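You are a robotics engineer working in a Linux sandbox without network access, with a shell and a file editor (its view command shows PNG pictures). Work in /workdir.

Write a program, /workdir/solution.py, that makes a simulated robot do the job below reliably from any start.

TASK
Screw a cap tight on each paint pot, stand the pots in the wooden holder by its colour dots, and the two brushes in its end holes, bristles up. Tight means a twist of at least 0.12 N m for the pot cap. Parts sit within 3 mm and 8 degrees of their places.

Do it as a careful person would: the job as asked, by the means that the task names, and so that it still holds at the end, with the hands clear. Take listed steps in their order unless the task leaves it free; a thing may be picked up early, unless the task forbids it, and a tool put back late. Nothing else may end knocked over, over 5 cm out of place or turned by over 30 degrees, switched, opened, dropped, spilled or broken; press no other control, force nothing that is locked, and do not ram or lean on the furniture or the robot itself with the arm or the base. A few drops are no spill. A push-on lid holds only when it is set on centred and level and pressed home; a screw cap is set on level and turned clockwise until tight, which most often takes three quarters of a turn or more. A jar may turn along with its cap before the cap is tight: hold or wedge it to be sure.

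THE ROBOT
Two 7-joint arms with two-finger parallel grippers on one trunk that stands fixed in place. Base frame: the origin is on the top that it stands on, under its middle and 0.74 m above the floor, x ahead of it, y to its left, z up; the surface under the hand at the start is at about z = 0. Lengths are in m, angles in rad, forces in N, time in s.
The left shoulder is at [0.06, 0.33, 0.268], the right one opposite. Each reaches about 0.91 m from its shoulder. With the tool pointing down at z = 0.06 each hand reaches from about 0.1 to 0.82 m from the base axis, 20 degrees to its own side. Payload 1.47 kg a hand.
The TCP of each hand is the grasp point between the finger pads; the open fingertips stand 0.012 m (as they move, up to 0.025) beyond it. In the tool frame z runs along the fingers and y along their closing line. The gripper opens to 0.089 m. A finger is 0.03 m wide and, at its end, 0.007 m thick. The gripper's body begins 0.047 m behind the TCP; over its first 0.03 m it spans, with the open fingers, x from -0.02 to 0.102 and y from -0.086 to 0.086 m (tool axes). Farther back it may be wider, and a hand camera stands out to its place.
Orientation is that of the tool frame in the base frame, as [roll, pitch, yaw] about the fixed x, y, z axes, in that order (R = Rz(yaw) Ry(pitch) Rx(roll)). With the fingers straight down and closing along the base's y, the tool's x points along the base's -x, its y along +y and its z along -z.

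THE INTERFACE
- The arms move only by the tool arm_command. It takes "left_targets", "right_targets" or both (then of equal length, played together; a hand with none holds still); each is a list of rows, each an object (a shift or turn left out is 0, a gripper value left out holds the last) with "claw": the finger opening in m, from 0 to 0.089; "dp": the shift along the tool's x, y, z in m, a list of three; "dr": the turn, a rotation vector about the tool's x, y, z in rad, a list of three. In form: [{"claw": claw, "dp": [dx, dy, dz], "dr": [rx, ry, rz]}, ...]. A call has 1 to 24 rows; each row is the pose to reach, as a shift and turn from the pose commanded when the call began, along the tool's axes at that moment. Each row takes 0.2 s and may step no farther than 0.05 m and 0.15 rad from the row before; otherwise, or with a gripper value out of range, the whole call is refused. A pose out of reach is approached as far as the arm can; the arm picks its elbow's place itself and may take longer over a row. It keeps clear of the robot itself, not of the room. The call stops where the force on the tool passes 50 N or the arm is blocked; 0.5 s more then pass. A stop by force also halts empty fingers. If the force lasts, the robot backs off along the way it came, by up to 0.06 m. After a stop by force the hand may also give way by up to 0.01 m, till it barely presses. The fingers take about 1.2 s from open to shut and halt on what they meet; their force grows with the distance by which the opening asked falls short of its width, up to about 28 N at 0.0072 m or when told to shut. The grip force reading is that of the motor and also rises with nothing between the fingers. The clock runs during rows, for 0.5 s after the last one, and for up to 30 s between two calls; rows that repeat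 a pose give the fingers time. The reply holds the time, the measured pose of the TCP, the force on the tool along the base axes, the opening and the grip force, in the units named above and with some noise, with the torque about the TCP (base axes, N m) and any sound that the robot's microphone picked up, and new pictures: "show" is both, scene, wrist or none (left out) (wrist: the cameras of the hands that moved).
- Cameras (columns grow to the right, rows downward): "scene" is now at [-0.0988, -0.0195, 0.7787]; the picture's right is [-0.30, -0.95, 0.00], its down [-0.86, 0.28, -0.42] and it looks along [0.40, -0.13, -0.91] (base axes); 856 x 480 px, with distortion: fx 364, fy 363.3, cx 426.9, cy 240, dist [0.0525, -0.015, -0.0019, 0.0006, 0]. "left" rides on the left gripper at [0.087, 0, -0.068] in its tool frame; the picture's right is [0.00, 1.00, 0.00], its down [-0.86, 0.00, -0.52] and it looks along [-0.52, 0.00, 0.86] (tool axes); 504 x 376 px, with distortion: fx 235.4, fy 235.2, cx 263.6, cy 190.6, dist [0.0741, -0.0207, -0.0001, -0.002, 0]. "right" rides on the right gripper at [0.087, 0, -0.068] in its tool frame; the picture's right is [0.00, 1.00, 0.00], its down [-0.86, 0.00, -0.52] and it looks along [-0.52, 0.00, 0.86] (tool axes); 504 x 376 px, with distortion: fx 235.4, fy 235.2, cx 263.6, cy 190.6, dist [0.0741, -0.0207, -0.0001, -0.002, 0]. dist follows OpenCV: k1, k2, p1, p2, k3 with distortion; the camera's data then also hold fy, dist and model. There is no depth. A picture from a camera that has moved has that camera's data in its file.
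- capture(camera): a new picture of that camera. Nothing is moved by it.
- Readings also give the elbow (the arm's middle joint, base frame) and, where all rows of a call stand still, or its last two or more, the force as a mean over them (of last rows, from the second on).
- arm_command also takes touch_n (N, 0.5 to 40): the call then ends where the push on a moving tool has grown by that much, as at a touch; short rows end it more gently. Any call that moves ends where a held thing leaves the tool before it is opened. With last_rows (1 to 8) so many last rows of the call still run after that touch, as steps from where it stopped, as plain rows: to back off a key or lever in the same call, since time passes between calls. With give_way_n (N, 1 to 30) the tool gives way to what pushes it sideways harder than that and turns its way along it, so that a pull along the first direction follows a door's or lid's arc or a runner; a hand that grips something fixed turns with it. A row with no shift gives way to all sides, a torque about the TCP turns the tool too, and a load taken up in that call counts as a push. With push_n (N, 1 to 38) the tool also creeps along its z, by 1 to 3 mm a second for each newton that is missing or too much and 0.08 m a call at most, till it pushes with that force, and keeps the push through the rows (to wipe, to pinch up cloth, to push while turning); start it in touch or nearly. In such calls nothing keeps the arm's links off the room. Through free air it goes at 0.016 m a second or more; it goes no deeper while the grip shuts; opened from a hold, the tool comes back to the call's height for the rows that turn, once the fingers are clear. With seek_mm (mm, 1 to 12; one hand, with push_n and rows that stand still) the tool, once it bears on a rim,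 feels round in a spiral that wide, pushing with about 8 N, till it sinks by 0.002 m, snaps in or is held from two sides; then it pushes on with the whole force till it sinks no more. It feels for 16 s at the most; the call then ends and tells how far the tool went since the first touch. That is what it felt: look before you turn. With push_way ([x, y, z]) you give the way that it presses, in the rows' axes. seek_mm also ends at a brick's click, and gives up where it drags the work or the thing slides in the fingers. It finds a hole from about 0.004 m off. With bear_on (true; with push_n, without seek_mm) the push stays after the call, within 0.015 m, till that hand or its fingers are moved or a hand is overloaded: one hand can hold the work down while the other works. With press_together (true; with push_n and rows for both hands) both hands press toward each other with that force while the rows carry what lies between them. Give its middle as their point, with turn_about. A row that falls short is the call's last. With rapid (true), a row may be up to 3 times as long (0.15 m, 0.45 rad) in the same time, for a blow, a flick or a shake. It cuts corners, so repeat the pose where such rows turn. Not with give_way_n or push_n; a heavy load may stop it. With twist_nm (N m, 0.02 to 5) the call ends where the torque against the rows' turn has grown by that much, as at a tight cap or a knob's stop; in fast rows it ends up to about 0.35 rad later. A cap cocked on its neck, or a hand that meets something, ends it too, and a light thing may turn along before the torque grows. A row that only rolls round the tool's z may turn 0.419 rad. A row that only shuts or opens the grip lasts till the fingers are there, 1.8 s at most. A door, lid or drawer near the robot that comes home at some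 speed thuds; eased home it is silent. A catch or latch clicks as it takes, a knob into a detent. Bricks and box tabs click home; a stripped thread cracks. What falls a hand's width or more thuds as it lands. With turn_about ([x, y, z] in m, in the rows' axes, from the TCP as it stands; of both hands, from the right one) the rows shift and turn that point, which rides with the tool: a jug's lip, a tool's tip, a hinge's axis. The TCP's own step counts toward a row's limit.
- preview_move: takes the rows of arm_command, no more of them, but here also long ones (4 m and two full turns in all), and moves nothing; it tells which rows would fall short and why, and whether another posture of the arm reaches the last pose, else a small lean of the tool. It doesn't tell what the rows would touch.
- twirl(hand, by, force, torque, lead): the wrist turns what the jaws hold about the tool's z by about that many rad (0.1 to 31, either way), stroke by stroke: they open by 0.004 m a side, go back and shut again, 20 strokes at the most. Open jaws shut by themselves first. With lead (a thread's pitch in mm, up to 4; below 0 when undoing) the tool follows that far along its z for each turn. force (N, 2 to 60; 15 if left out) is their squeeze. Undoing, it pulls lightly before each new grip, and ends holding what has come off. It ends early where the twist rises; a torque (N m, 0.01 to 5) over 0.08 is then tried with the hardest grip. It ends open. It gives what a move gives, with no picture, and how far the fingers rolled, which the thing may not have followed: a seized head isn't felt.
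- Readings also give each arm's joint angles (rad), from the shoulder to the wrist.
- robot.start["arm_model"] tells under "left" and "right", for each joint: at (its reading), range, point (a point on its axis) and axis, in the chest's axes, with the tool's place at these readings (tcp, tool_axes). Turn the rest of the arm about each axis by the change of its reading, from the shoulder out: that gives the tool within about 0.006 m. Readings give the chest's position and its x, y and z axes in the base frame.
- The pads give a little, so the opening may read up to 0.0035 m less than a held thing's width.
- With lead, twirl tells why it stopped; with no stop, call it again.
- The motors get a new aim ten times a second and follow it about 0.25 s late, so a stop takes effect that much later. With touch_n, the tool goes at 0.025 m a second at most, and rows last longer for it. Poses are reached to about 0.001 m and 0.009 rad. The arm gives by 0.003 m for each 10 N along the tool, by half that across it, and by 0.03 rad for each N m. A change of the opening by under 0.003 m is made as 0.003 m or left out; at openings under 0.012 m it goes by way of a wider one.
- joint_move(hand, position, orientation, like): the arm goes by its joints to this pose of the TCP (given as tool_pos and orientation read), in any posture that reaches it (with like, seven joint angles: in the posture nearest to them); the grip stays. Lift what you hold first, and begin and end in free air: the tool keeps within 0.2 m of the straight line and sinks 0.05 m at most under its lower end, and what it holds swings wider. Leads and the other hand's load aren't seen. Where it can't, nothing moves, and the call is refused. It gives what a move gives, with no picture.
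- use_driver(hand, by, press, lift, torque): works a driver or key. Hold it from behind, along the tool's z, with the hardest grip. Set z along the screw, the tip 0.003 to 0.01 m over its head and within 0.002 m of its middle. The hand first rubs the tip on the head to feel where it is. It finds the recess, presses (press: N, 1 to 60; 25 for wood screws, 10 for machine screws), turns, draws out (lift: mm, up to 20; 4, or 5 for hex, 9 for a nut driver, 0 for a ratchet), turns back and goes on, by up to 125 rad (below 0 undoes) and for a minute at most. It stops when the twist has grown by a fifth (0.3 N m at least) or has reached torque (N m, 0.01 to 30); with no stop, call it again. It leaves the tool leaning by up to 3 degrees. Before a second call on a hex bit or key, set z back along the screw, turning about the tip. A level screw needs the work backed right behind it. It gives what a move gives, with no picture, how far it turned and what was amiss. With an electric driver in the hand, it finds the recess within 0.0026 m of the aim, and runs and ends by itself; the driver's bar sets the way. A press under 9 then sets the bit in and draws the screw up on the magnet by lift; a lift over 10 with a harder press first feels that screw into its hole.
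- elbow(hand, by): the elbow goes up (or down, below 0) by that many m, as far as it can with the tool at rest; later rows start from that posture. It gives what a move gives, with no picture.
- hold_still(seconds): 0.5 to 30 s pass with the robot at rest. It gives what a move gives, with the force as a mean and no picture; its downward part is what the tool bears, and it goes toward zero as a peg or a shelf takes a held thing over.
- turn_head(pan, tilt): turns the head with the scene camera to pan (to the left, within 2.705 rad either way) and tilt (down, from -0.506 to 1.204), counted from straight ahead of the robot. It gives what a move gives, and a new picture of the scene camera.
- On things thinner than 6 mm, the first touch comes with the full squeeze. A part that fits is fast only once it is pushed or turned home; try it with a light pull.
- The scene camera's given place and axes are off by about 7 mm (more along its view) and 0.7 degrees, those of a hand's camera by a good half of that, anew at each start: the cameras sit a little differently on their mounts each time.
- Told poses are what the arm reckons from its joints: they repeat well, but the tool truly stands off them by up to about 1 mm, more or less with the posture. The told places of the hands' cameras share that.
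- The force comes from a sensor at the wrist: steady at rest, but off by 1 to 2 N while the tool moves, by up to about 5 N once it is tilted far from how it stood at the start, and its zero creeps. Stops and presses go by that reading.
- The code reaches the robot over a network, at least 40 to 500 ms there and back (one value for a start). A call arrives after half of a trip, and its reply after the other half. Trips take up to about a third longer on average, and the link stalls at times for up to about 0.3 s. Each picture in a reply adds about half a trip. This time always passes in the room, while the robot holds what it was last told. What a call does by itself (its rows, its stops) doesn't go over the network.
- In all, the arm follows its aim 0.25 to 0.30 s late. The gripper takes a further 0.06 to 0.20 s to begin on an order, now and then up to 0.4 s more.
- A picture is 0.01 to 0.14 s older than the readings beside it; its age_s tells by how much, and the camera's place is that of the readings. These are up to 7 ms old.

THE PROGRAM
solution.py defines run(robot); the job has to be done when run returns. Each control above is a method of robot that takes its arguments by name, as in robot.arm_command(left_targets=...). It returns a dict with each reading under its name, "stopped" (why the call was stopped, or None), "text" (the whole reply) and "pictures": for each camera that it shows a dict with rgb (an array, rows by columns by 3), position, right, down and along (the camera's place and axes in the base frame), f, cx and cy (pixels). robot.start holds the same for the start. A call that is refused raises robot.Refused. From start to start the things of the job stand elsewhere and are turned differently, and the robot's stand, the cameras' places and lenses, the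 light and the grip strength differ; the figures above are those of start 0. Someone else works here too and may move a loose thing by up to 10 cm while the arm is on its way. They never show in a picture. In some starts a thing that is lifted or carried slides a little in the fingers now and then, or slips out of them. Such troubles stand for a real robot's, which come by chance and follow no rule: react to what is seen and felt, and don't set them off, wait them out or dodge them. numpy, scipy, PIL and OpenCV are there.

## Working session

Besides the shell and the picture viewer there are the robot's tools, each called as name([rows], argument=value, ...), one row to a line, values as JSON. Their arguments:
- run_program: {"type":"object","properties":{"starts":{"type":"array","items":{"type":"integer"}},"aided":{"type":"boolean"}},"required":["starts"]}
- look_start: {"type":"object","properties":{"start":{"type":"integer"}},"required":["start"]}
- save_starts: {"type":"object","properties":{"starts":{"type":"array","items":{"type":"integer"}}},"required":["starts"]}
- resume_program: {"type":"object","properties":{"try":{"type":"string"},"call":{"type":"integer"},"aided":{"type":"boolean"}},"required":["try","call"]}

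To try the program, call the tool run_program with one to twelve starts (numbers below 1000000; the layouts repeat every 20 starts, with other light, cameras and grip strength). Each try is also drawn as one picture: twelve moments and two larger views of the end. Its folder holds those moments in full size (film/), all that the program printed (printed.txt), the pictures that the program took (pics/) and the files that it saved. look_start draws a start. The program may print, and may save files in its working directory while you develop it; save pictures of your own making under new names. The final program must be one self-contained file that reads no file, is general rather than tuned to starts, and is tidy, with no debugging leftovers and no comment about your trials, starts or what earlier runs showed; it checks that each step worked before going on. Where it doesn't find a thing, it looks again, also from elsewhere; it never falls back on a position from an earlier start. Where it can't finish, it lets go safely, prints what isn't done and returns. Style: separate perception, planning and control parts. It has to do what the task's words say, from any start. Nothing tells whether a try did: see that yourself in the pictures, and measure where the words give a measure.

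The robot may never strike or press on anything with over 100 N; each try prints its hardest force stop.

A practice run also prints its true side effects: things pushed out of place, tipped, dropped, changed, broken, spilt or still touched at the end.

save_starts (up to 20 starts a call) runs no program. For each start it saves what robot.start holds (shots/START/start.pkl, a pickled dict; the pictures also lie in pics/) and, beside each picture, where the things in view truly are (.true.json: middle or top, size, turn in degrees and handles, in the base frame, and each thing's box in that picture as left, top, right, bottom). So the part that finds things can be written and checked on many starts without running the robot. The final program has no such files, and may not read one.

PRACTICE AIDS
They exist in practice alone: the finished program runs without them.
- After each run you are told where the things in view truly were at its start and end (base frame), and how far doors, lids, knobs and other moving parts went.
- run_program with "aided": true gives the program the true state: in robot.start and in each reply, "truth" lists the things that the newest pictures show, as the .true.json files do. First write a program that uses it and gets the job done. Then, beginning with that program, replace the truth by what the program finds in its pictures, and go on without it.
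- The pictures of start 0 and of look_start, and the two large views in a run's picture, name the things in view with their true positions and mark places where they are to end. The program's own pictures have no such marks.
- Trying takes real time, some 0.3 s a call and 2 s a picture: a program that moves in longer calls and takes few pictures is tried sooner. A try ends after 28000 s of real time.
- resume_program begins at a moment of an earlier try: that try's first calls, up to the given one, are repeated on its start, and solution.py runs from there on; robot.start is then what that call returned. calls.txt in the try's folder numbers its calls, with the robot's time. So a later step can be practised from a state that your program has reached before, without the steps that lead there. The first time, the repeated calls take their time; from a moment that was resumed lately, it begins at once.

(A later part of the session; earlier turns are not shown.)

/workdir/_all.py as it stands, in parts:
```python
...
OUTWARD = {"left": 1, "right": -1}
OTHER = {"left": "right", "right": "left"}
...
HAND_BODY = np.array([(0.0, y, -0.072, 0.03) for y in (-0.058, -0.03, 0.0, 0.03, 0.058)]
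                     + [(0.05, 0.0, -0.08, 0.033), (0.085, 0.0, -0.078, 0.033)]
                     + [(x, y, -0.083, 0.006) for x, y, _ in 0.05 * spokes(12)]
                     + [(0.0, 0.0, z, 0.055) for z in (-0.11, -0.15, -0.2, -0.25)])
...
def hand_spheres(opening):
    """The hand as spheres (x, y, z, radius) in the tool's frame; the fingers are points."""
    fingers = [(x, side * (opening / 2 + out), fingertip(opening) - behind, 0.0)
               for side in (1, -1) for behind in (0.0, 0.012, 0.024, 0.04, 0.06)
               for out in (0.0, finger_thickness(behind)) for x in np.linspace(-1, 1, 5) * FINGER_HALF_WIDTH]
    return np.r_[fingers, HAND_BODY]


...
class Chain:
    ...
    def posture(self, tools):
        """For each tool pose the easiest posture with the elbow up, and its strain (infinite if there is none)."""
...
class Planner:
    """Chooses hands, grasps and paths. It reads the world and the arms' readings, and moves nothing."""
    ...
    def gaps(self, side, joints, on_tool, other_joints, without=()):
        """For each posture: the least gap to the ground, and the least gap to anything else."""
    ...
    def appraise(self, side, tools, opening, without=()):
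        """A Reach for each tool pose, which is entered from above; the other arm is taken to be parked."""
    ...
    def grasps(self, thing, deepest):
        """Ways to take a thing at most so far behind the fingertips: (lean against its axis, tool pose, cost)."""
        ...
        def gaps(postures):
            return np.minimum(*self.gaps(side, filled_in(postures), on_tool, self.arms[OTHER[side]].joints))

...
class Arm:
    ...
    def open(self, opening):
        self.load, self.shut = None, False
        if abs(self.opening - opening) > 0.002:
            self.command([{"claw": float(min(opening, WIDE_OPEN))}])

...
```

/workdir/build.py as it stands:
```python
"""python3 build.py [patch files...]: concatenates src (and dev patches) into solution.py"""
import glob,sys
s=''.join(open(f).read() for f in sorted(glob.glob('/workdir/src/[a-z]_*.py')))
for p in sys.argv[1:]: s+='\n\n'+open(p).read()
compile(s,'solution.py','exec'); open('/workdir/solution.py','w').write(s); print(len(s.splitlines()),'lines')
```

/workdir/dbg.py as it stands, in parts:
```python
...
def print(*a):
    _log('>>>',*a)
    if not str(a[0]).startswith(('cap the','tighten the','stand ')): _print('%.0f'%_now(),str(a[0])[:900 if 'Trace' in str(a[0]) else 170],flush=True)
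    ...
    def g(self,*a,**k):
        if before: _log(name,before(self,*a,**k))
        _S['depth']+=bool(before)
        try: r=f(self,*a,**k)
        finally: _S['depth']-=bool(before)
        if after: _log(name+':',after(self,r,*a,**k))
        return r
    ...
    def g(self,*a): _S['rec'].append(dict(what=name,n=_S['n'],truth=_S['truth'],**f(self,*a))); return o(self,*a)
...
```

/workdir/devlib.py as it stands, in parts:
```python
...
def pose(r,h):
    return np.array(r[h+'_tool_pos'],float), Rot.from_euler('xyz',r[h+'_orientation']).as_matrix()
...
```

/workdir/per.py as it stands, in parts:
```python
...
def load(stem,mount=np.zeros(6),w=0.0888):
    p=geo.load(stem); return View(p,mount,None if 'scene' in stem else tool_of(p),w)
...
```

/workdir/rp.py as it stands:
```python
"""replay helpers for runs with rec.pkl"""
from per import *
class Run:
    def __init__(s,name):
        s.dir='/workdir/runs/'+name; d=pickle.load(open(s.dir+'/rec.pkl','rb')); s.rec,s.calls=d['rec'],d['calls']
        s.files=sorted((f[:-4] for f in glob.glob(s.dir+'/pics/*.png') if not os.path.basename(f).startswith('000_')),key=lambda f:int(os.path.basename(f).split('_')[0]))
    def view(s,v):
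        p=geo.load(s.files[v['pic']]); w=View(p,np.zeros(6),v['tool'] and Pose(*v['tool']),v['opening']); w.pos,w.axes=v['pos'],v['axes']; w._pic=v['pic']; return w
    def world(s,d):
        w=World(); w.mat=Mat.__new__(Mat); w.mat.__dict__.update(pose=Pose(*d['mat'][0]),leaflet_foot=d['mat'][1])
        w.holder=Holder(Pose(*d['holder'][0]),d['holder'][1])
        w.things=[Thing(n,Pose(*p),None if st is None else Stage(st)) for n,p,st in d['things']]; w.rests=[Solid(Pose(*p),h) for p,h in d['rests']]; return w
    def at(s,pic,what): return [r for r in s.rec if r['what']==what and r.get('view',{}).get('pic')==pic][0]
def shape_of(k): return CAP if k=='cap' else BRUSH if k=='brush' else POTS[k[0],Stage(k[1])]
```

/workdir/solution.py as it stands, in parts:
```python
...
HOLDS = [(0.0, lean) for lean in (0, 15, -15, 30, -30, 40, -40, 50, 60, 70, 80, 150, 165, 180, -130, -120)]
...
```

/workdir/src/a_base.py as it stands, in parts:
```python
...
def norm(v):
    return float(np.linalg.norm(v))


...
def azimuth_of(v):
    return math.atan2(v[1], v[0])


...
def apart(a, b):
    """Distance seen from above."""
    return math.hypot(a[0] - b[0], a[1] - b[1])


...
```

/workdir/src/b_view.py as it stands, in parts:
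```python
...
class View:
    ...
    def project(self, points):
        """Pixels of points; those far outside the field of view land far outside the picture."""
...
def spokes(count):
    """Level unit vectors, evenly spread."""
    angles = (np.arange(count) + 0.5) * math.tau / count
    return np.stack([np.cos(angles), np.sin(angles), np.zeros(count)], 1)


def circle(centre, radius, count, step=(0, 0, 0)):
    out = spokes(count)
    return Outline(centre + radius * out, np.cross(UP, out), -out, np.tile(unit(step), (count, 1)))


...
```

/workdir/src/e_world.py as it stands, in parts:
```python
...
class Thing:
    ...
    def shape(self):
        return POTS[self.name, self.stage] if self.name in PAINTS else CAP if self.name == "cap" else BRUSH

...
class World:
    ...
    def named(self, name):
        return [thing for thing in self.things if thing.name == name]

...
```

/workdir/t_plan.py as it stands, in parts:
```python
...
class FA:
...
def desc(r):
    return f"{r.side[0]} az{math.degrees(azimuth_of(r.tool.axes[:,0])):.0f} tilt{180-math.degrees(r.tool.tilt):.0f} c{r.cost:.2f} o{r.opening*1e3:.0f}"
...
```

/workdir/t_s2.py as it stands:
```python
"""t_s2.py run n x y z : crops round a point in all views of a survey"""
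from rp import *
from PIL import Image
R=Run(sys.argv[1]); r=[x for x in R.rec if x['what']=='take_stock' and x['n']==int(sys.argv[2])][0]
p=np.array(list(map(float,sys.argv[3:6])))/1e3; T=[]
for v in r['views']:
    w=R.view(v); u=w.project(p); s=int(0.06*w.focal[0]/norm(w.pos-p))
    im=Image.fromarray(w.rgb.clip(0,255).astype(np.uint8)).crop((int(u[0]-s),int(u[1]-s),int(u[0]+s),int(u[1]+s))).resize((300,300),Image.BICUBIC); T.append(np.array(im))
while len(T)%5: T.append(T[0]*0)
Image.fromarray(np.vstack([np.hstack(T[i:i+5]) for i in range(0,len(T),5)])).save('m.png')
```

run_program(starts=[424,429,433,427,431,438], aided=true)

```text
start 424: the program ran to its end; ended at 1255 s after 777 calls; force stops 0; side effects: none; picture: runs/034_start424/film.png
truly, at the start (base frame, m): paint pot middle [0.438, -0.055, 0.031], turned -177.0 degrees; paint pot middle [0.448, 0.143, 0.031], turned 170.0 degrees; paint pot middle [0.478, -0.242, 0.031], turned 81.0 degrees; paint pot middle [0.431, 0.011, 0.031], turned -45.0 degrees; paint pot middle [0.433, -0.129, 0.031], turned 10.0 degrees; paint pot middle [0.422, 0.091, 0.031], turned 99.0 degrees; chubby brush middle [0.358, 0.21, 0.025], turned -90.0 degrees; chubby brush middle [0.358, -0.26, 0.025], turned -90.0 degrees; pot cap middle [0.193, 0.189, 0.014], turned 149.0 degrees; pot cap middle [0.233, 0.079, 0.016], turned -116.0 degrees; pot cap middle [0.254, 0.009, 0.016], turned 170.0 degrees; pot cap middle [0.188, -0.053, 0.013], turned -140.0 degrees; pot cap middle [0.191, -0.161, 0.013], turned 33.0 degrees; pot cap middle [0.231, -0.223, 0.016], turned -24.0 degrees; paints leaflet middle [0.621, -0.025, 0.142], turned -90.0 degrees; paint holder middle [0.357, -0.025, 0.021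], turned -90.0 degrees
truly, at the end (base frame, m): paint pot middle [0.365, 0.08, 0.037], turned -159.0 degrees; paint pot middle [0.365, 0.038, 0.037], turned -145.0 degrees; paint pot middle [0.365, -0.005, 0.037], turned 101.0 degrees; paint pot middle [0.366, -0.046, 0.037], turned -30.0 degrees; paint pot middle [0.365, -0.09, 0.037], turned -95.0 degrees; paint pot middle [0.365, -0.132, 0.037], turned 85.0 degrees; chubby brush middle [0.365, 0.122, 0.086], turned 180.0 degrees; chubby brush middle [0.366, -0.174, 0.086], turned 32.0 degrees; pot cap middle [0.365, 0.038, 0.055], turned 138.0 degrees; pot cap middle [0.365, -0.132, 0.055], turned 62.0 degrees; pot cap middle [0.366, -0.046, 0.055], turned -10.0 degrees; pot cap middle [0.365, 0.08, 0.055], turned 100.0 degrees; pot cap middle [0.365, -0.09, 0.055], turned 114.0 degrees; pot cap middle [0.365, -0.005, 0.055], turned -154.0 degrees; blue tape gun middle [0.313, 0.677, 0.029], turned 5.0 degrees
658 DROP cap at [384.1 -89.1  82.1]
660 setback while trying to cap the blue pot: dropped
1055 DROP blue pot at [ 425.4 -122.8   98.7]
1058 setback while trying to stand the blue pot in the holder: dropped
1255 all done

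start 429: the program ran to its end; ended at 1452 s after 878 calls; force stops 0; side effects: none; picture: runs/034_start429/film.png
truly, at the start (base frame, m): paint pot middle [0.459, -0.109, 0.031], turned -90.0 degrees; paint pot middle [0.481, 0.125, 0.031], turned -33.0 degrees; paint pot middle [0.459, -0.231, 0.031], turned 114.0 degrees; paint pot middle [0.459, -0.041, 0.031], turned -80.0 degrees; paint pot middle [0.459, -0.177, 0.031], turned -103.0 degrees; paint pot middle [0.459, 0.028, 0.031], turned -74.0 degrees; chubby brush middle [0.358, 0.16, 0.025], turned -90.0 degrees; chubby brush middle [0.358, -0.31, 0.025], turned -90.0 degrees; pot cap middle [0.24, 0.132, 0.016], turned 44.0 degrees; pot cap middle [0.287, 0.045, 0.016], turned 170.0 degrees; pot cap middle [0.216, -0.001, 0.016], turned 160.0 degrees; pot cap middle [0.257, -0.109, 0.016], turned -150.0 degrees; pot cap middle [0.265, -0.177, 0.016], turned -110.0 degrees; pot cap middle [0.221, -0.243, 0.016], turned -152.0 degrees; paint holder middle [0.357, -0.075, 0.021], turned -90.0 degrees; paints project board middle [0.462, -0.075, 0.013], turned -90.0 degrees
truly, at the end (base frame, m): paint pot middle [0.366, 0.029, 0.037], turned -25.0 degrees; paint pot middle [0.366, -0.012, 0.037], turned -53.0 degrees; paint pot middle [0.366, -0.054, 0.037], turned -170.0 degrees; paint pot middle [0.366, -0.097, 0.037], turned 150.0 degrees; paint pot middle [0.366, -0.139, 0.037], turned 168.0 degrees; paint pot middle [0.366, -0.181, 0.037], turned -114.0 degrees; chubby brush middle [0.326, 0.159, 0.025], turned -91.0 degrees; chubby brush middle [0.365, -0.223, 0.086], turned 15.0 degrees; pot cap middle [0.366, -0.012, 0.055], turned 174.0 degrees; pot cap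 middle [0.366, -0.181, 0.055], turned -35.0 degrees; pot cap middle [0.366, -0.097, 0.055], turned 180.0 degrees; pot cap middle [0.366, 0.029, 0.055], turned 80.0 degrees; pot cap middle [0.366, -0.139, 0.055], turned -3.0 degrees; pot cap middle [0.366, -0.054, 0.055], turned 141.0 degrees; blue tape gun middle [0.313, 0.627, 0.029], turned 5.0 degrees
489 DROP pink pot at [460.8 -42.9  46.2]
491 setback while trying to tighten the pink pot: dropped
1019 DROP brush at [370.9 160.1  94.8]
1022 setback while trying to stand a brush in the first end hole: dropped
1080 setback while trying to stand a brush in the first end hole: the left fingers shut to 0.0255 m, not on what was meant
1139 setback while trying to stand a brush in the first end hole: the right fingers shut to 0.0268 m, not on what was meant
1209 DROP brush at [358.5  49.9 148.8]
1211 setback while trying to stand a brush in the first end hole: dropped
1279 setback while trying to stand a brush in the first end hole: the left fingers shut to 0.0164 m, not on what was meant
1342 setback while trying to stand a brush in the first end hole: the right fingers shut to 0.0169 m, not on what was meant
1452 not done: stand a brush in the first end hole

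start 433: the program ran to its end; ended at 1532 s after 825 calls; force stops 0; side effects: none; picture: runs/034_start433/film.png
truly, at the start (base frame, m): paint pot middle [0.459, -0.059, 0.031], turned -90.0 degrees; paint pot middle [0.459, 0.146, 0.031], turned -86.0 degrees; paint pot middle [0.444, -0.203, 0.031], turned 13.0 degrees; paint pot middle [0.459, 0.009, 0.031], turned -80.0 degrees; paint pot middle [0.468, -0.111, 0.031], turned -18.0 degrees; paint pot middle [0.459, 0.078, 0.031], turned -74.0 degrees; chubby brush middle [0.358, 0.21, 0.025], turned -90.0 degrees; chubby brush middle [0.358, -0.26, 0.025], turned -90.0 degrees; pot cap middle [0.204, 0.162, 0.016], turned -138.0 degrees; pot cap middle [0.214, 0.085, 0.016], turned -160.0 degrees; pot cap middle [0.278, 0.04, 0.016], turned -17.0 degrees; pot cap middle [0.199, -0.048, 0.016], turned 85.0 degrees; pot cap middle [0.265, -0.127, 0.016], turned -110.0 degrees; pot cap middle [0.203, -0.147, 0.016], turned 31.0 degrees; paint holder middle [0.357, -0.025, 0.021], turned -90.0 degrees; paints leaflet middle [0.621, -0.025, 0.142], turned -90.0 degrees
truly, at the end (base frame, m): paint pot middle [0.364, 0.08, 0.037], turned -22.0 degrees; paint pot middle [0.363, 0.038, 0.037], turned -71.0 degrees; paint pot middle [0.363, -0.004, 0.037], turned 112.0 degrees; paint pot middle [0.362, -0.047, 0.037], turned -58.0 degrees; paint pot middle [0.363, -0.087, 0.037], turned 72.0 degrees; paint pot middle [0.363, -0.129, 0.037], turned -59.0 degrees; chubby brush middle [0.363, 0.123, 0.086], turned -62.0 degrees; chubby brush middle [0.362, -0.172, 0.086], turned 30.0 degrees; pot cap middle [0.363, 0.038, 0.055], turned 27.0 degrees; pot cap middle [0.363, -0.129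, 0.055], turned 19.0 degrees; pot cap middle [0.362, -0.047, 0.055], turned 170.0 degrees; pot cap middle [0.364, 0.08, 0.055], turned -58.0 degrees; pot cap middle [0.363, -0.087, 0.055], turned -168.0 degrees; pot cap middle [0.363, -0.004, 0.055], turned -35.0 degrees; blue tape gun middle [0.313, 0.677, 0.029], turned 5.0 degrees
196 DROP cap at [204.1 161.6  41.8]
199 setback while trying to cap the orange pot: dropped
663 DROP cap at [ 435.2 -105.1   87.7]
667 setback while trying to cap the blue pot: dropped
998 DROP yellow pot at [426.6   1.8  98.8]
1001 setback while trying to stand the yellow pot in the holder: dropped
1126 DROP red pot at [388.7 -41.9  99.5]
1129 setback while trying to stand the red pot in the holder: dropped
1300 DROP brush at [357.3 209.   38.3]
1303 setback while trying to stand a brush in the first end hole: dropped
1377 DROP brush at [369.1 101.5 148. ]
1379 setback while trying to stand a brush in the first end hole: dropped
1532 all done

start 427: the program ran to its end; ended at 1763 s after 869 calls; force stops 0; side effects: none; picture: runs/034_start427/film.png
truly, at the start (base frame, m): paint pot middle [0.409, -0.159, 0.031], turned -90.0 degrees; paint pot middle [0.381, 0.049, 0.031], turned 127.0 degrees; paint pot middle [0.409, -0.296, 0.031], turned -97.0 degrees; paint pot middle [0.409, -0.091, 0.031], turned -80.0 degrees; paint pot middle [0.409, -0.227, 0.031], turned -103.0 degrees; paint pot middle [0.409, -0.022, 0.031], turned -74.0 degrees; chubby brush middle [0.308, 0.11, 0.025], turned -90.0 degrees; chubby brush middle [0.308, -0.36, 0.025], turned -90.0 degrees; pot cap middle [0.15, 0.031, 0.016], turned -51.0 degrees; pot cap middle [0.181, -0.04, 0.016], turned -166.0 degrees; pot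 cap middle [0.239, -0.094, 0.016], turned 160.0 degrees; pot cap middle [0.138, -0.211, 0.012], turned 173.0 degrees; pot cap middle [0.201, -0.232, 0.016], turned 134.0 degrees; pot cap middle [0.137, -0.27, 0.012], turned 4.0 degrees; paints leaflet middle [0.571, -0.125, 0.142], turned -90.0 degrees; paints project board middle [0.412, -0.125, 0.013], turned -90.0 degrees
truly, at the end (base frame, m): paint pot middle [0.37, -0.075, 0.025], turned 17.0 degrees; paint pot middle [0.312, -0.063, 0.037], turned 157.0 degrees; paint pot middle [0.312, -0.105, 0.037], turned -22.0 degrees; paint pot middle [0.312, -0.147, 0.037], turned 54.0 degrees; paint pot middle [0.312, -0.19, 0.037], turned -41.0 degrees; paint pot middle [0.314, -0.232, 0.037], turned -69.0 degrees; chubby brush middle [0.313, 0.023, 0.086], turned 165.0 degrees; chubby brush middle [0.312, -0.274, 0.086], turned 15.0 degrees; pot cap middle [0.312, -0.063, 0.055], turned 130.0 degrees; pot cap middle [0.314, -0.232, 0.055], turned 49.0 degrees; pot cap middle [0.312, -0.147, 0.055], turned 99.0 degrees; pot cap middle [0.364, -0.058, 0.026], turned 22.0 degrees; pot cap middle [0.312, -0.19, 0.055], turned 31.0 degrees; pot cap middle [0.312, -0.105, 0.055], turned -113.0 degrees; blue tape gun middle [0.263, 0.577, 0.029], turned 5.0 degrees
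229 DROP yellow pot at [ 374.9 -118.6  124.8]
232 setback while trying to tighten the yellow pot: dropped
264 setback while trying to tighten the yellow pot: there is no way to move the yellow pot
324 setback while trying to tighten the yellow pot: there is no way to move the yellow pot
384 setback while trying to tighten the yellow pot: there is no way to move the yellow pot
439 setback while trying to tighten the yellow pot: there is no way to move the yellow pot
494 setback while trying to tighten the yellow pot: there is no way to move the yellow pot
687 DROP orange pot at [380.4  47.2  58.8]
690 setback while trying to tighten the orange pot: dropped
796 setback while trying to cap the red pot: there is no way to move the cap
842 setback while trying to cap the red pot: there is no way to move the cap
1762 not done: tighten the yellow pot; stand the yellow pot in the holder

start 431: the program ran to its end; ended at 2031 s after 1110 calls; force stops 0; side effects: none; picture: runs/034_start431/film.png
truly, at the start (base frame, m): paint pot middle [0.43, -0.101, 0.031], turned 24.0 degrees; paint pot middle [0.459, 0.096, 0.031], turned -86.0 degrees; paint pot middle [0.459, -0.246, 0.031], turned -97.0 degrees; paint pot middle [0.459, -0.041, 0.031], turned -80.0 degrees; paint pot middle [0.428, -0.17, 0.031], turned 156.0 degrees; paint pot middle [0.459, 0.028, 0.031], turned -74.0 degrees; chubby brush middle [0.358, 0.16, 0.025], turned -90.0 degrees; chubby brush middle [0.358, -0.31, 0.025], turned -90.0 degrees; pot cap middle [0.203, 0.12, 0.016], turned -111.0 degrees; pot cap middle [0.217, 0.039, 0.016], turned 7.0 degrees; pot cap middle [0.192, -0.035, 0.014], turned 12.0 degrees; pot cap middle [0.201, -0.112, 0.016], turned -167.0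 degrees; pot cap middle [0.191, -0.211, 0.013], turned 113.0 degrees; pot cap middle [0.19, -0.279, 0.013], turned 139.0 degrees; paint holder middle [0.357, -0.075, 0.021], turned -90.0 degrees; paints leaflet middle [0.621, -0.075, 0.142], turned -90.0 degrees
truly, at the end (base frame, m): paint pot middle [0.366, 0.029, 0.037], turned 10.0 degrees; paint pot middle [0.365, -0.012, 0.037], turned -54.0 degrees; paint pot middle [0.364, -0.055, 0.037], turned -113.0 degrees; paint pot middle [0.364, -0.097, 0.037], turned -50.0 degrees; paint pot middle [0.364, -0.139, 0.037], turned -130.0 degrees; paint pot middle [0.363, -0.181, 0.037], turned -56.0 degrees; chubby brush middle [0.365, 0.072, 0.086], turned 85.0 degrees; chubby brush middle [0.364, -0.223, 0.086], turned 15.0 degrees; pot cap middle [0.365, -0.012, 0.055], turned 72.0 degrees; pot cap middle [0.364, -0.097, 0.055], turned -173.0 degrees; pot cap middle [0.366, 0.029, 0.055], turned -144.0 degrees; pot cap middle [0.363, -0.181, 0.055], turned 134.0 degrees; pot cap middle [0.364, -0.139, 0.055], turned 40.0 degrees; pot cap middle [0.364, -0.055, 0.055], turned -171.0 degrees; blue tape gun middle [0.313, 0.627, 0.029], turned 5.0 degrees
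78 DROP cap at [ 201.3 -109.8   42.9]
81 setback while trying to cap the yellow pot: dropped
115 lay a fallen or cocked cap flat
199 lay a fallen or cocked cap flat
352 DROP cap at [303.9 -64.3  83.5]
355 setback while trying to cap the yellow pot: dropped
539 DROP yellow pot at [307.6  -0.2 187.1]
542 setback while trying to tighten the yellow pot: dropped
863 setback while trying to cap the red pot: there is no way to set down the cap
1031 DROP red pot at [ 461.6 -248.    59.3]
1034 setback while trying to tighten the red pot: dropped
1685 DROP brush at [369.1 161.2  94.4]
1687 setback while trying to stand a brush in the first end hole: dropped
1736 setback while trying to stand a brush in the first end hole: the brush is not where it was
1785 setback while trying to stand a brush in the first end hole: the brush is not where it was
1919 DROP brush at [ 357.5 -311.1   51.5]
1921 setback while trying to stand a brush in the second end hole: dropped
2031 all done

start 438: the program ran to its end; ended at 1773 s after 969 calls; force stops 0; side effects: none; picture: runs/034_start438/film.png
truly, at the start (base frame, m): paint pot middle [0.377, -0.118, 0.031], turned -26.0 degrees; paint pot middle [0.429, 0.101, 0.031], turned 113.0 degrees; paint pot middle [0.409, -0.246, 0.031], turned -97.0 degrees; paint pot middle [0.409, -0.041, 0.031], turned -80.0 degrees; paint pot middle [0.445, -0.135, 0.031], turned -5.0 degrees; paint pot middle [0.409, 0.028, 0.031], turned -74.0 degrees; chubby brush middle [0.308, 0.16, 0.025], turned -90.0 degrees; chubby brush middle [0.308, -0.31, 0.025], turned -90.0 degrees; pot cap middle [0.157, 0.117, 0.016], turned 11.0 degrees; pot cap middle [0.148, -0.003, 0.016], turned -16.0 degrees; pot cap middle [0.204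, -0.041, 0.016], turned 170.0 degrees; pot cap middle [0.207, -0.109, 0.016], turned -150.0 degrees; pot cap middle [0.176, -0.185, 0.016], turned 111.0 degrees; pot cap middle [0.206, -0.245, 0.016], turned -70.0 degrees; paints leaflet middle [0.571, -0.075, 0.142], turned -90.0 degrees; paints project board middle [0.412, -0.075, 0.013], turned -90.0 degrees
truly, at the end (base frame, m): paint pot middle [0.314, 0.032, 0.037], turned 50.0 degrees; paint pot middle [0.314, -0.01, 0.037], turned 151.0 degrees; paint pot middle [0.315, -0.052, 0.037], turned -7.0 degrees; paint pot middle [0.313, -0.094, 0.037], turned 128.0 degrees; paint pot middle [0.315, -0.136, 0.037], turned 5.0 degrees; paint pot middle [0.313, -0.179, 0.037], turned 80.0 degrees; chubby brush middle [0.313, 0.074, 0.086], turned 25.0 degrees; chubby brush middle [0.313, -0.222, 0.086], turned -151.0 degrees; pot cap middle [0.314, -0.01, 0.055], turned -162.0 degrees; pot cap middle [0.313, -0.179, 0.055], turned -72.0 degrees; pot cap middle [0.313, -0.094, 0.055], turned 167.0 degrees; pot cap middle [0.315, -0.136, 0.055], turned 51.0 degrees; pot cap middle [0.314, 0.032, 0.055], turned 21.0 degrees; pot cap middle [0.315, -0.052, 0.055], turned -145.0 degrees; blue tape gun middle [0.263, 0.627, 0.029], turned 5.0 degrees
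465 DROP cap at [276.1 -25.4  88. ]
468 setback while trying to cap the pink pot: dropped
640 DROP pink pot at [290.9  26.7 178. ]
642 setback while trying to tighten the pink pot: dropped
790 setback while trying to tighten the pink pot: the pink pot slipped out of the fingers
870 DROP pink pot at [238.  130.6 121.1]
873 setback while trying to tighten the pink pot: dropped
1032 DROP cap at [ 411.7 -139.6   83.7]
1035 setback while trying to cap the blue pot: dropped
1518 DROP brush at [305.4 160.3  37.4]
1520 setback while trying to stand a brush in the first end hole: dropped
1614 DROP brush at [ 333.2 -309.7  123.8]
1617 setback while trying to stand a brush in the second end hole: dropped
1773 all done
```

```bash
cd /workdir; grep -B6 "fingers shut to" runs/034_start429/log.txt | grep -v "^  *[a-z]* pot" | cut -c1-170 | tail -16; echo; grep -B3 "not where it was" runs/034_start431/log.txt | cut -c1-170; echo; grep -B6 "no way to set down" runs/034_start431/log.txt | cut -c1-170; echo; grep -B9 "pot slipped" runs/034_start438/log.txt | cut -c1-170; echo; grep -B14 "no way to move the cap" runs/034_start427/log.txt | cut -c1-150 | head -16
```

```text
--
         brush [324.5 161.1  24.7] t90 err [-1.5  0.1 -0.3] tilt 90
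         brush [ 357.8 -308.8   24.7] t90 err [-0.2  0.2 -0.3] tilt 90
1250.7 #774  >>> stand a brush in the first end hole
1250.7 #774  travel r [ 340.1 -534.3  250. ] az0 tilt0 c0.00 o88 q[-0.6 -0.4  0.   2.4  0.   1.2 -0.6]
1264.5 #775  travel l [326.9 166.2  43.9] az-7 tilt29 c3.61 o30 q[ 0.3  0.1  0.   2.5  0.5  0.9 -0.1]
1268.3 #779  track: p153 brush [324.9 160.8  24.7] t90 err [-1.1 -0.2 -0.3] tilt 90
1279.4 #783  >>> setback while trying to stand a brush in the first end hole: the left fingers shut to 0.0164 m, not on what was meant
--
         brush [ 358.3 -310.8   24.7] t90 err [-0.7  0.2 -0.3] tilt 90
1310.9 #805  >>> stand a brush in the first end hole
1310.9 #805  travel r [326.2 161.9  44.6] az0 tilt25 c3.65 o21 q[0.9 0.7 0.  1.5 0.4 1.2 0.7]
1328.2 #809  track: p163 brush [325.  160.9  24.7] t90 err [ 0.  -0.1 -0.3] tilt 90
1328.2 #809  travel r [327.4 155.7  43.9] az7 tilt29 c3.23 o30 q[0.9 0.6 0.  1.8 0.6 0.9 0.4]
1331.3 #812  track: p164 brush [325.3 161.   24.7] t90 err [ 0.3 -0.  -0.3] tilt 90
1342.5 #816  >>> setback while trying to stand a brush in the first end hole: the right fingers shut to 0.0169 m, not on what was meant

1717.8 #944  >>> stand a brush in the first end hole
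1717.8 #944  travel r [ 340.1 -534.4  250. ] az0 tilt0 c0.00 o88 q[-0.6 -0.4  0.   2.4 -0.   1.2 -0.6]
1731.5 #945  travel l [367.3 126.   40.3] az-30 tilt31 c3.51 o30 q[0.6 0.4 0.  2.1 0.  1.2 0. ]
1736.2 #949  >>> setback while trying to stand a brush in the first end hole: the brush is not where it was
--
         brush [362.8 128.7  19.3] t95 err [-0.2  1.7  0.3] tilt 95
1766.3 #970  >>> stand a brush in the first end hole
1766.3 #970  travel r [367.1 126.2  40.2] az-30 tilt30 c3.47 o21 q[0.8 0.6 0.  1.8 0.6 1.  0.9]
1784.8 #974  >>> setback while trying to stand a brush in the first end hole: the brush is not where it was

 844.6 #423  set_aside 
 844.6 #423    travel l [ 184.7 -278.    35.8] az10 tilt18 c3.59 o52 q[1.3 0.7 0.  1.6 0.4 0.8 1.2]
 854.3 #428    track: p96 cap [ 189.3 -277.5   12.3] t24 err [-0.7  1.5 -0.7] tilt 24
 861.3 #431    clasp: left 0.0340 tool [ 184.7 -275.9   35.7]
 862.7 #433    SLID [-1.8  0.9  0.5] 0 deg
 862.7 #433    check_load: p97 grip [ 9.   0.9 21.9] z [-36.8   0.1 -43.9] cap [ 199.2 -270.4   52.3] t24 err [-0.8  1.6 -0.7] tilt 23
 862.7 #433  >>> setback while trying to cap the red pot: there is no way to set down the cap

 757.6 #408    check_load: p74 grip [-11.   -0.   26.3] z [ 43.9   0.1 -36.8] pink pot4 [411.2 -45.3  55.2] t0 err [-0.8  0.7  1. ] tilt 1 capz 18
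 760.2 #409    lower: True off [ 0.3 -0.2  1.4]
 762.7 #411  run_down 
 762.7 #411    travel l [412.8 -46.2  64.7] az70 tilt0 c1.19 o42 q[0.8 0.4 0.  2.1 0.  0.7 2. ]
 774.1 #416    track: p75 pink pot4 [411.8 -46.5  32.2] t0 err [-1.2 -0.5 -0. ] tilt 0 capz 18
 779.2 #419    clasp: left 0.0344 tool [412.8 -46.7  65.1]
 787.7 #424  check_load: p76 grip [ 1.2 -0.1 32.9] z [  0.7   0.2 -57.3] pink pot4 [410.8 -47.9  71.9] t1 err [-1.2  0.1 -0.3] tilt 0 capz 18
 787.7 #424  travel l [270.  50. 216.] az-90 tilt0 c1.02 o42 q[ 0.9 -0.4  0.   2.5  0.   1.1 -0.6]
 790.0 #425    stop arm_command stopped in row 5 (left hand): the held thing left the tool; the commanded pose is now the measured one
 790.0 #425  >>> setback while trying to tighten the pink pot: the pink pot slipped out of the fingers

 749.2 #329    track: p93 orange pot4 [379.   48.6  32.2] t0 err [-1.  -1.4 -0. ] tilt 0 capz 18
 754.0 #332    clasp: right 0.0344 tool [378.7  48.5  64.2]
 762.8 #337  check_load: p94 grip [ 0.5 -1.  32.1] z [  0.5   0.4 -57.3] orange pot4 [378.4  48.   72.6] t0 err [-0.6 -1.   0.4] tilt 0 capz 18
 762.8 #337  travel r [270.  -50.  215.2] az20 tilt0 c1.02 o42 q[ 0.9 -0.4  0.   2.5 -0.   1.1  0.6]
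 768.2 #339  travel l [270.2  71.3 190.9] az90 tilt80 c2.26 o60 q[ 0.2 -0.4  0.   3.   1.6  1.3  0.5]
 771.1 #341  check_load: p95 grip [ 0.5 -1.  32.1] z [  0.5   0.4 -57.3] orange pot4 [270.  -51.  183.3] t1 err [-1.  -1.   0.1] tilt 0 capz 18
 777.4 #344  clasp: left 0.0321 tool [269.8 -38.8 172. ]
 781.5 #347  tighten: 0/2 20/24 22/26 49/54
 784.7 #349  travel l [340.  389.9 250. ] az0 tilt0 c0.00 o88 q[-0.2 -0.7  0.   2.6 -0.   1.3 -0.2]
 787.6 #350  travel r [378.1  47.9  66.2] az-10 tilt1 c0.09 o46 q[ 0.9  0.3  0.   2.1 -0.   0.7  1.1]
 789.9 #352  check_load: p96 grip [ 0.5 -1.  32.1] z [  0.5   0.4 -57.3] orange pot4 [378.5  46.6  56.5] t0 err [-1.5 -0.4  0.3] tilt 0 capz 18
 793.2 #353  lower: True off [-0.2  0.7 -0.2]
 796.0 #355  >>> cap the red pot
 796.0 #355  set_aside 
 796.0 #355  >>> setback while trying to cap the red pot: there is no way to move the cap
--
```

```bash
cd /workdir && python3 build.py >/dev/null; awk '$1>795 && $1<960' runs/034_start427/log.txt | grep -v "travel . \[ *34[0-9]\|pot" | cut -c1-170 | grep -v "q\[" | head -30; grep -n "cap \[" runs/034_start427/log.txt | grep -v "t0 \|check_load" | cut -c1-120 | head -40; awk '$1>880 && $1<930' runs/034_start427/log.txt | cut -c1-170 | head
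```

```text
 796.0 #355  set_aside 
 796.0 #355  recover 
 796.0 #355    withdraw 
 796.0 #355    withdraw 
 816.7 #358  survey 
 841.9 #374    take_stock: holder [ 306.3 -124.7   33. ] 0.1
 841.9 #374  set_aside 
 841.9 #374  recover 
 841.9 #374    withdraw 
 841.9 #374    withdraw 
 874.4 #375  survey 
 898.6 #391    take_stock: holder [ 306.5 -124.5   33. ] 0.1
 898.6 #391  set_aside 
 932.2 #396    track: p113 cap [ 136.8 -269.6   11.9] t21 err [-0.2  0.4 -0.1] tilt 21
 940.3 #399    clasp: left 0.0344 tool [ 139.9 -259.1   35.5]
 941.8 #401    check_load: p114 grip [-14.8   1.   21.3] z [ 53.8  -0.4 -19.7] cap [ 163.3 -237.9   52.2] t21 err [0.3 1.1 0.2] tilt 21
 946.5 #403    check_load: p115 grip [-14.8   1.   21.3] z [ 53.8  -0.4 -19.7] cap [423.5  93.6  40.2] t0 err [-0.5  0.6  0.2] tilt 1
 949.4 #404    lower: True off [-0.3  0.2 -0.1]
25:         cap [ 136.7 -212.1   12.1] t21 err [-1.3 -1.1  0.1] tilt 21
26:         cap [ 136.  -270.5   11.9] t20 err [-1.  -0.5 -0.1] tilt 21
33:  77.3 #33    track: p9 cap [ 137.1 -211.    12.1] t21 err [-0.9 -0.   0.1] tilt 21
110:         cap [ 136.1 -270.3   11.8] t21 err [-0.9 -0.3 -0.2] tilt 21
141:         cap [ 136.2 -270.5   12. ] t21 err [-0.8 -0.5 -0. ] tilt 21
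172:         cap [ 136.  -270.5   12.1] t21 err [-1.  -0.5  0.1] tilt 21
204:         cap [ 136.  -270.5   12. ] t21 err [-1.  -0.5 -0. ] tilt 21
232:         cap [ 136.  -270.6   12.1] t21 err [-1.  -0.6  0.1] tilt 21
262:         cap [ 136.1 -270.5   11.9] t21 err [-0.9 -0.5 -0.1] tilt 21
319:         cap [ 135.8 -270.4   11.5] t20 err [-1.2 -0.4 -0.5] tilt 21
365:         cap [ 136.2 -270.4   12. ] t21 err [-0.8 -0.4 -0. ] tilt 21
393:         cap [ 136.4 -270.2   11.9] t21 err [-0.6 -0.2 -0.1] tilt 21
400: 932.2 #396    track: p113 cap [ 136.8 -269.6   11.9] t21 err [-0.2  0.4 -0.1] tilt 21
 880.6 #380    travel l [306.3  -4.7 210. ] az-92 tilt0 c0.00 o88 q[ 0.9 -0.2  0.   2.3 -0.   1.  -0.7]
 883.6 #382    travel l [ 326.3 -134.7  210. ] az-166 tilt0 c0.04 o88 q[ 1.1  0.2  0.   1.8 -0.   1.1 -1.8]
 886.4 #384    travel l [340.  389.9 250. ] az0 tilt0 c0.00 o88 q[-0.2 -0.7  0.   2.6 -0.   1.3 -0.2]
 889.6 #385    travel r [ 306.3 -254.7  210. ] az-52 tilt0 c0.03 o88 q[ 0.3 -0.8  0.   2.7 -0.   1.2  1.2]
 892.7 #387    travel r [ 266.3 -124.7  210. ] az17 tilt0 c0.00 o88 q[ 0.8 -0.6  0.   2.6 -0.   1.1  0.5]
 895.9 #389    travel r [ 306.3 -244.7  210. ] az57 tilt0 c0.97 o88 q[ 0.3 -0.8  0.   2.7 -0.   1.2 -0.7]
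 898.6 #391    take_stock: holder [ 306.5 -124.5   33. ] 0.1
 898.6 #391  >>> cap the red pot
 898.6 #391  set_aside 
 898.6 #391    travel r [ 340.2 -570.1  250. ] az0 tilt0 c0.00 o88 q[-0.7 -0.4  0.   2.3 -0.   1.2 -0.7]
```

```bash
cd /workdir && cat t_dbg.py | head -30; cat > t_m1.py <<'E'
from rp import *
from t_plan import FA,desc
from t_dbg import who
np.set_printoptions(precision=2,suppress=True,linewidth=200)
R=Run('034_start427'); S=[r for r in R.rec if r['what']=='take_stock']
r=[x for x in S if x['n']==391][0]; w=R.world(r['world'])
st=pickle.load(open('shots/7/start.pkl','rb'))
arms={s:FA(np.zeros(7),None) for s in OUTWARD}; P=Planner(st,w,arms)
for s in arms: arms[s].joints=P.parks[s].joints; arms[s].tool=P.parks[s].tool
cap=min(w.named('cap'),key=lambda c:c.pose.pos[0]); print(cap.pose.pos*1e3,cap.pose.z,[(str(t),(t.pose.pos*1e3).round()) for t in w.things if apart(t.pose.pos,cap.pose.pos)<0.12])
for deepest,spare in ((0.009,0.018),(0.003,0.009)):
    G=list(P.grasps(cap,HOLDS,deepest)); print(len(G),'grasps')
    for side in arms:
        ch=P.chains[side]; q,c=ch.posture([g[1] for g in G]); A=P.appraise(side,[g[1] for g in G],cap.shape.width+spare,[cap])
        gr,gap=P.gaps(side,q,hand_spheres(cap.shape.width+spare),P.parks[OTHER[side]].joints,[cap])
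        rows=sorted([(-min(gr[i],gap[i]),i) for i in range(len(G)) if np.isfinite(c[i])])[:5]
        for _,i in rows: print(side,G[i][0],'w%.1f'%G[i][2],desc(A[i]),'ground %.1f gap %.1f'%(gr[i]*1e3,gap[i]*1e3),q[i])
E
python3 t_m1.py; awk '$1>898 && $1<933' runs/034_start427/log.txt | cut -c1-170 | head
```

```text
from t_plan import *
def who(P,side,q,on,oq,without=()):
    c,r=P.chains[side].spheres(q[None],on); c=c[0]; w=P.world; out=[]
    names=[str(i) if isinstance(i,Thing) else 'holder' for i in (w.holder,*w.things) if i not in without]+['leaflet']+['rest']*len(w.rests)+['post']*3+['col']*2
    for n,s in zip(names,w.solids(without)+w.rests+HEAD_POST+P.chains[OTHER[side]].column):
        d=s.distance(c)-r; out.append((d.min(),n,d.argmin()-len(on)))
    (o,),orr=P.chains[OTHER[side]].spheres(oq[None],np.r_[HAND_BODY,FINGERS_BULK])
    for k,(cc,rr) in enumerate(zip(o,orr)):
        d=np.linalg.norm(c-cc,axis=-1)-rr-r; out.append((d.min(),'oth%d'%(k-len(o)),d.argmin()-len(on)))
    return ' '.join('%s/%d:%.0f'%(n,i,d*1e3) for d,n,i in sorted(out)[:3])
if __name__=='__main__':
  w,P,arms=setup(7)
  cap=min(w.named('cap'),key=lambda c:apart(c.pose.pos,(0.137,-0.27)))
  G=list(P.grasps(cap)); print(len(G)); print(P.parks['right'].joints)
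  for side in ['left']:
    tools=[g[1] for g in G]; q,c=P.chains[side].posture(tools)
    gr,gap=P.gaps(side,q,hand_spheres(0.052),P.parks[OTHER[side]].joints,[cap])
    for g,qq,cc,a,b in zip(G,q,c,gr,gap):
        if np.isfinite(cc) and b>-0.03:
            print(side,'lean %.0f az %.0f tilt %.0f'%(np.degrees(g[0]),np.degrees(azimuth_of(g[1].axes[:,0])),180-np.degrees(g[1].tilt)),'weak %.2f'%g[2])
            for h in (0,0.03,0.06,0.15):
                q2=P.chains[side].solve([g[1].shifted(h*UP)],[qq])[0][0]
                print('    ',h,who(P,side,q2,hand_spheres(0.052),P.parks['right'].joints,[cap]))
[ 136.23 -270.4    11.97] [-0.35  0.04  0.93] [('cap', array([ 200., -233.,   16.])), ('cap', array([ 136., -270.,   12.]))]
128 grasps
left (0.0, 80) w1.8 l az-172 tilt66 c2.85 o52 ground 1.8 gap 2.4 [ 1.13  0.72  0.    1.91  1.62  1.05 -2.86]
left (0.0, 70) w1.8 l az-163 tilt56 cinf o52 ground 2.4 gap -0.4 [ 1.21  0.64  0.    1.95  1.59  0.85 -2.77]
left (0.0, 80) w1.1 l az-176 tilt62 cinf o52 ground 2.2 gap -1.9 [ 1.1   0.83  0.    1.68  1.27  1.18 -2.65]
left (0.0, 60) w1.8 l az-157 tilt47 cinf o52 ground 2.4 gap -4.0 [ 1.3   0.58  0.    1.97  1.52  0.64 -2.63]
left (0.0, 70) w1.1 l az-171 tilt52 cinf o52 ground 2.5 gap -5.6 [ 1.17  0.73  0.    1.75  1.21  1.   -2.57]
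right (0.0, 80) w1.8 r az-172 tilt66 c2.48 o52 ground 1.8 gap 2.4 [ 0.74  0.37  0.    2.56 -0.01  1.36 -2.87]
right (0.0, 70) w1.8 r az-163 tilt56 cinf o52 ground 2.4 gap -0.4 [ 0.78  0.19  0.    2.7  -0.03  1.24 -2.84]
right (0.0, 80) w1.1 r az-176 tilt62 cinf o52 ground 2.2 gap -1.9 [ 0.54  0.31  0.    2.6   0.06  1.31 -2.92]
right (0.0, 60) w1.8 r az-157 tilt47 cinf o52 ground 2.4 gap -4.0 [ 0.82 -0.01  0.    2.84 -0.05  1.13 -2.81]
right (0.0, 70) w1.1 r az-171 tilt52 cinf o52 ground 2.5 gap -5.6 [ 0.58  0.12  0.    2.74  0.05  1.19 -2.9 ]
128 grasps
left (0.0, 80) w1.8 l az-172 tilt66 c2.88 o43 ground 3.1 gap 2.0 [ 1.13  0.72  0.    1.91  1.62  1.05 -2.86]
left (0.0, 70) w1.8 l az-163 tilt56 cinf o43 ground 2.8 gap -2.0 [ 1.21  0.64  0.    1.95  1.59  0.85 -2.77]
left (0.0, 80) w1.1 l az-176 tilt62 cinf o43 ground 2.4 gap -2.8 [ 1.1   0.83  0.    1.68  1.27  1.18 -2.65]
left (0.0, 60) w1.8 l az-157 tilt47 cinf o43 ground 2.7 gap -5.5 [ 1.3   0.58  0.    1.97  1.52  0.64 -2.63]
left (0.0, 70) w1.1 l az-171 tilt52 cinf o43 ground 2.5 gap -6.4 [ 1.17  0.73  0.    1.75  1.21  1.   -2.57]
right (0.0, 80) w1.8 r az-172 tilt66 c2.52 o43 ground 3.1 gap 2.0 [ 0.74  0.37  0.    2.56 -0.01  1.36 -2.87]
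right (0.0, 70) w1.8 r az-163 tilt56 cinf o43 ground 2.8 gap -2.0 [ 0.78  0.19  0.    2.7  -0.03  1.24 -2.84]
right (0.0, 80) w1.1 r az-176 tilt62 cinf o43 ground 2.4 gap -2.8 [ 0.54  0.31  0.    2.6   0.06  1.31 -2.92]
right (0.0, 60) w1.8 r az-157 tilt47 cinf o43 ground 2.7 gap -5.5 [ 0.82 -0.01  0.    2.84 -0.05  1.13 -2.81]
right (0.0, 70) w1.1 r az-171 tilt52 cinf o43 ground 2.5 gap -6.4 [ 0.58  0.12  0.    2.74  0.05  1.19 -2.9 ]
 898.6 #391    take_stock: holder [ 306.5 -124.5   33. ] 0.1
 898.6 #391  >>> cap the red pot
 898.6 #391  set_aside 
 898.6 #391    travel r [ 340.2 -570.1  250. ] az0 tilt0 c0.00 o88 q[-0.7 -0.4  0.   2.3 -0.   1.2 -0.7]
 926.0 #392    travel l [ 139.8 -259.5   34.9] az-160 tilt56 c6.43 o52 q[ 1.2  0.6  0.   2.   1.7  0.8 -2.8]
 932.2 #396    track: p113 cap [ 136.8 -269.6   11.9] t21 err [-0.2  0.4 -0.1] tilt 21
```

```bash
cd /workdir && cat >> t_m1.py <<'E'
print()
G=list(P.grasps(cap,HOLDS,0.009)); side='left'; ch=P.chains[side]; q,c=ch.posture([g[1] for g in G]); on=hand_spheres(0.052)
gr,gap=P.gaps(side,q,on,P.parks[OTHER[side]].joints,[cap])
for _,i in sorted([(-min(gr[i],gap[i]),i) for i in range(len(G)) if np.isfinite(c[i])])[:12]:
    print(G[i][0],'az%.0f t%.0f'%(np.degrees(azimuth_of(G[i][1].axes[:,0])),180-np.degrees(G[i][1].tilt)),'gr %.1f'%(gr[i]*1e3),who(P,side,q[i],on,P.parks['right'].joints,[cap]))
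print(len(HAND_BODY),P.chains['right'].shoulder)
E
python3 t_m1.py | tail -13; python3 t_s2.py 034_start427 391 120 -290 20
```

```text
(0.0, 80) az-172 t66 gr 1.8 col/-69:2 cap/-4:7 holder/-3:13
(0.0, 70) az-163 t56 gr 2.4 col/-69:-0 col/-69:21 cap/-10:22
(0.0, 80) az-176 t62 gr 2.2 col/-64:-2 holder/-4:8 cap/-4:9
(0.0, 60) az-157 t47 gr 2.4 col/-69:-4 col/-17:11 oth-6/-17:31
(0.0, 70) az-171 t52 gr 2.5 col/-64:-6 col/-64:16 cap/-11:21
(0.0, -40) az30 t29 gr 3.8 col/-123:-8 post/2:-6 col/-123:13
(0.0, 60) az-167 t43 gr 2.8 col/-64:-9 col/-17:8 oth-6/-17:29
(0.0, 50) az-153 t37 gr 3.6 col/-17:-11 col/-69:-6 post/2:16
(0.0, 80) az179 t60 gr 4.3 col/-64:-11 holder/-4:7 col/-64:10
(0.0, 50) az-164 t33 gr 3.3 col/-17:-12 col/-64:-11 oth-6/-17:24
(0.0, -40) az18 t24 gr 3.8 col/-118:-13 col/-123:8 post/2:18
(0.0, 70) az-179 t50 gr 5.3 col/-64:-13 col/-64:8 cap/-93:21
23 [ 0.06 -0.33  0.27]
```

View /workdir/m.png

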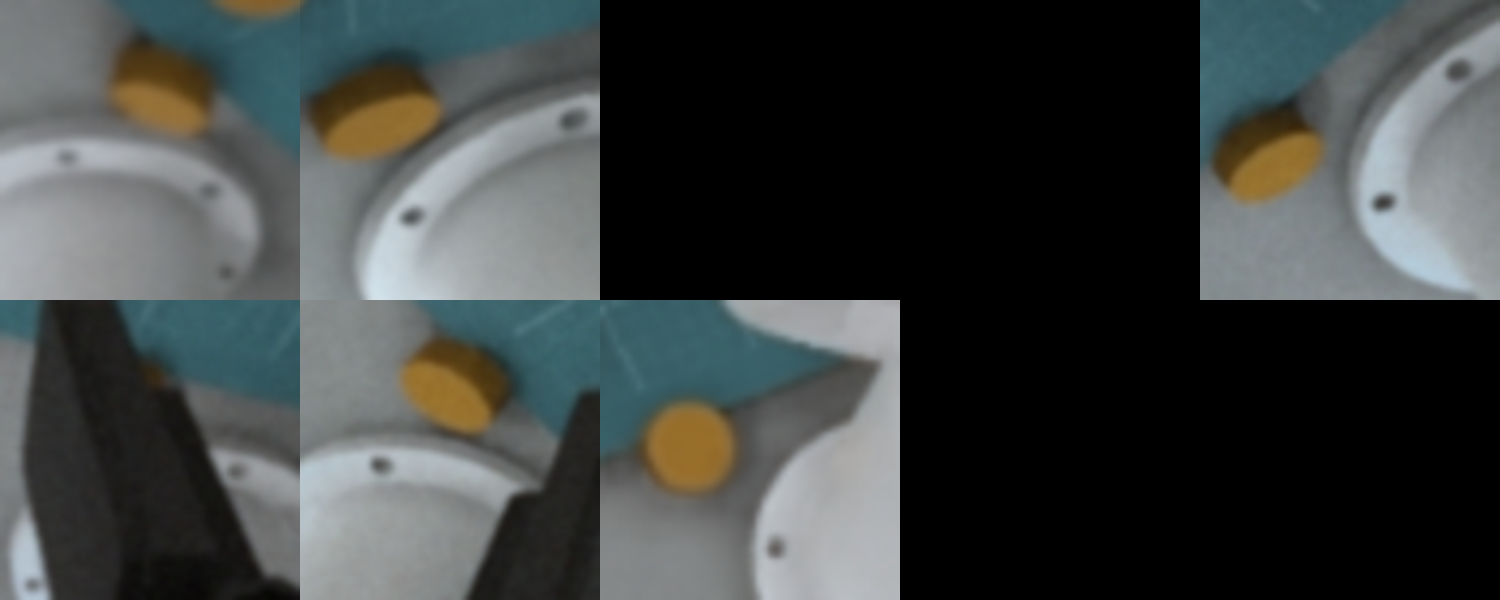

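```bash
cd /workdir && cat > t_m2.py <<'E'
from rp import *
from PIL import Image
R=Run('034_start427'); r=[x for x in R.rec if x['what']=='take_stock' and x['n']==391][0]
tk=[x for x in R.rec if x['what']=='track' and x['view']['pic']==113]
T=[]
for v in [r['views'][i] for i in (0,1,4,6)]+[tk[0]['view']]+[r['views'][-1]]:
    w=R.view(v); p=np.array([0.08,-0.31,0.03]); u=w.project(p); s=int(0.11*w.focal[0]/norm(w.pos-p)); k=500/(2*s)
    im=np.array(Image.fromarray(w.rgb.clip(0,255).astype(np.uint8)).crop((int(u[0]-s),int(u[1]-s),int(u[0]-s)+2*s,int(u[1]-s)+2*s)).resize((500,500),Image.BICUBIC))
    for rad,z,dx,c in eval(sys.argv[1]):
        for q in w.project(np.array([0.06+dx,-0.33,z])+rad*spokes(60)):
            cv2.circle(im,(int((q[0]+.5-int(u[0]-s))*k),int((q[1]+.5-int(u[1]-s))*k)),1,c,-1)
    T.append(im)
Image.fromarray(np.vstack([np.hstack(T[i:i+3]) for i in range(0,6,3)])).save('m.png')
E
python3 t_m2.py "[(0.075,0,0.007,(255,0,0)),(0.063,0.0,0,(0,0,255)),(0.05,0.06,0,(0,160,0))]"
```

```text
(no output)
```

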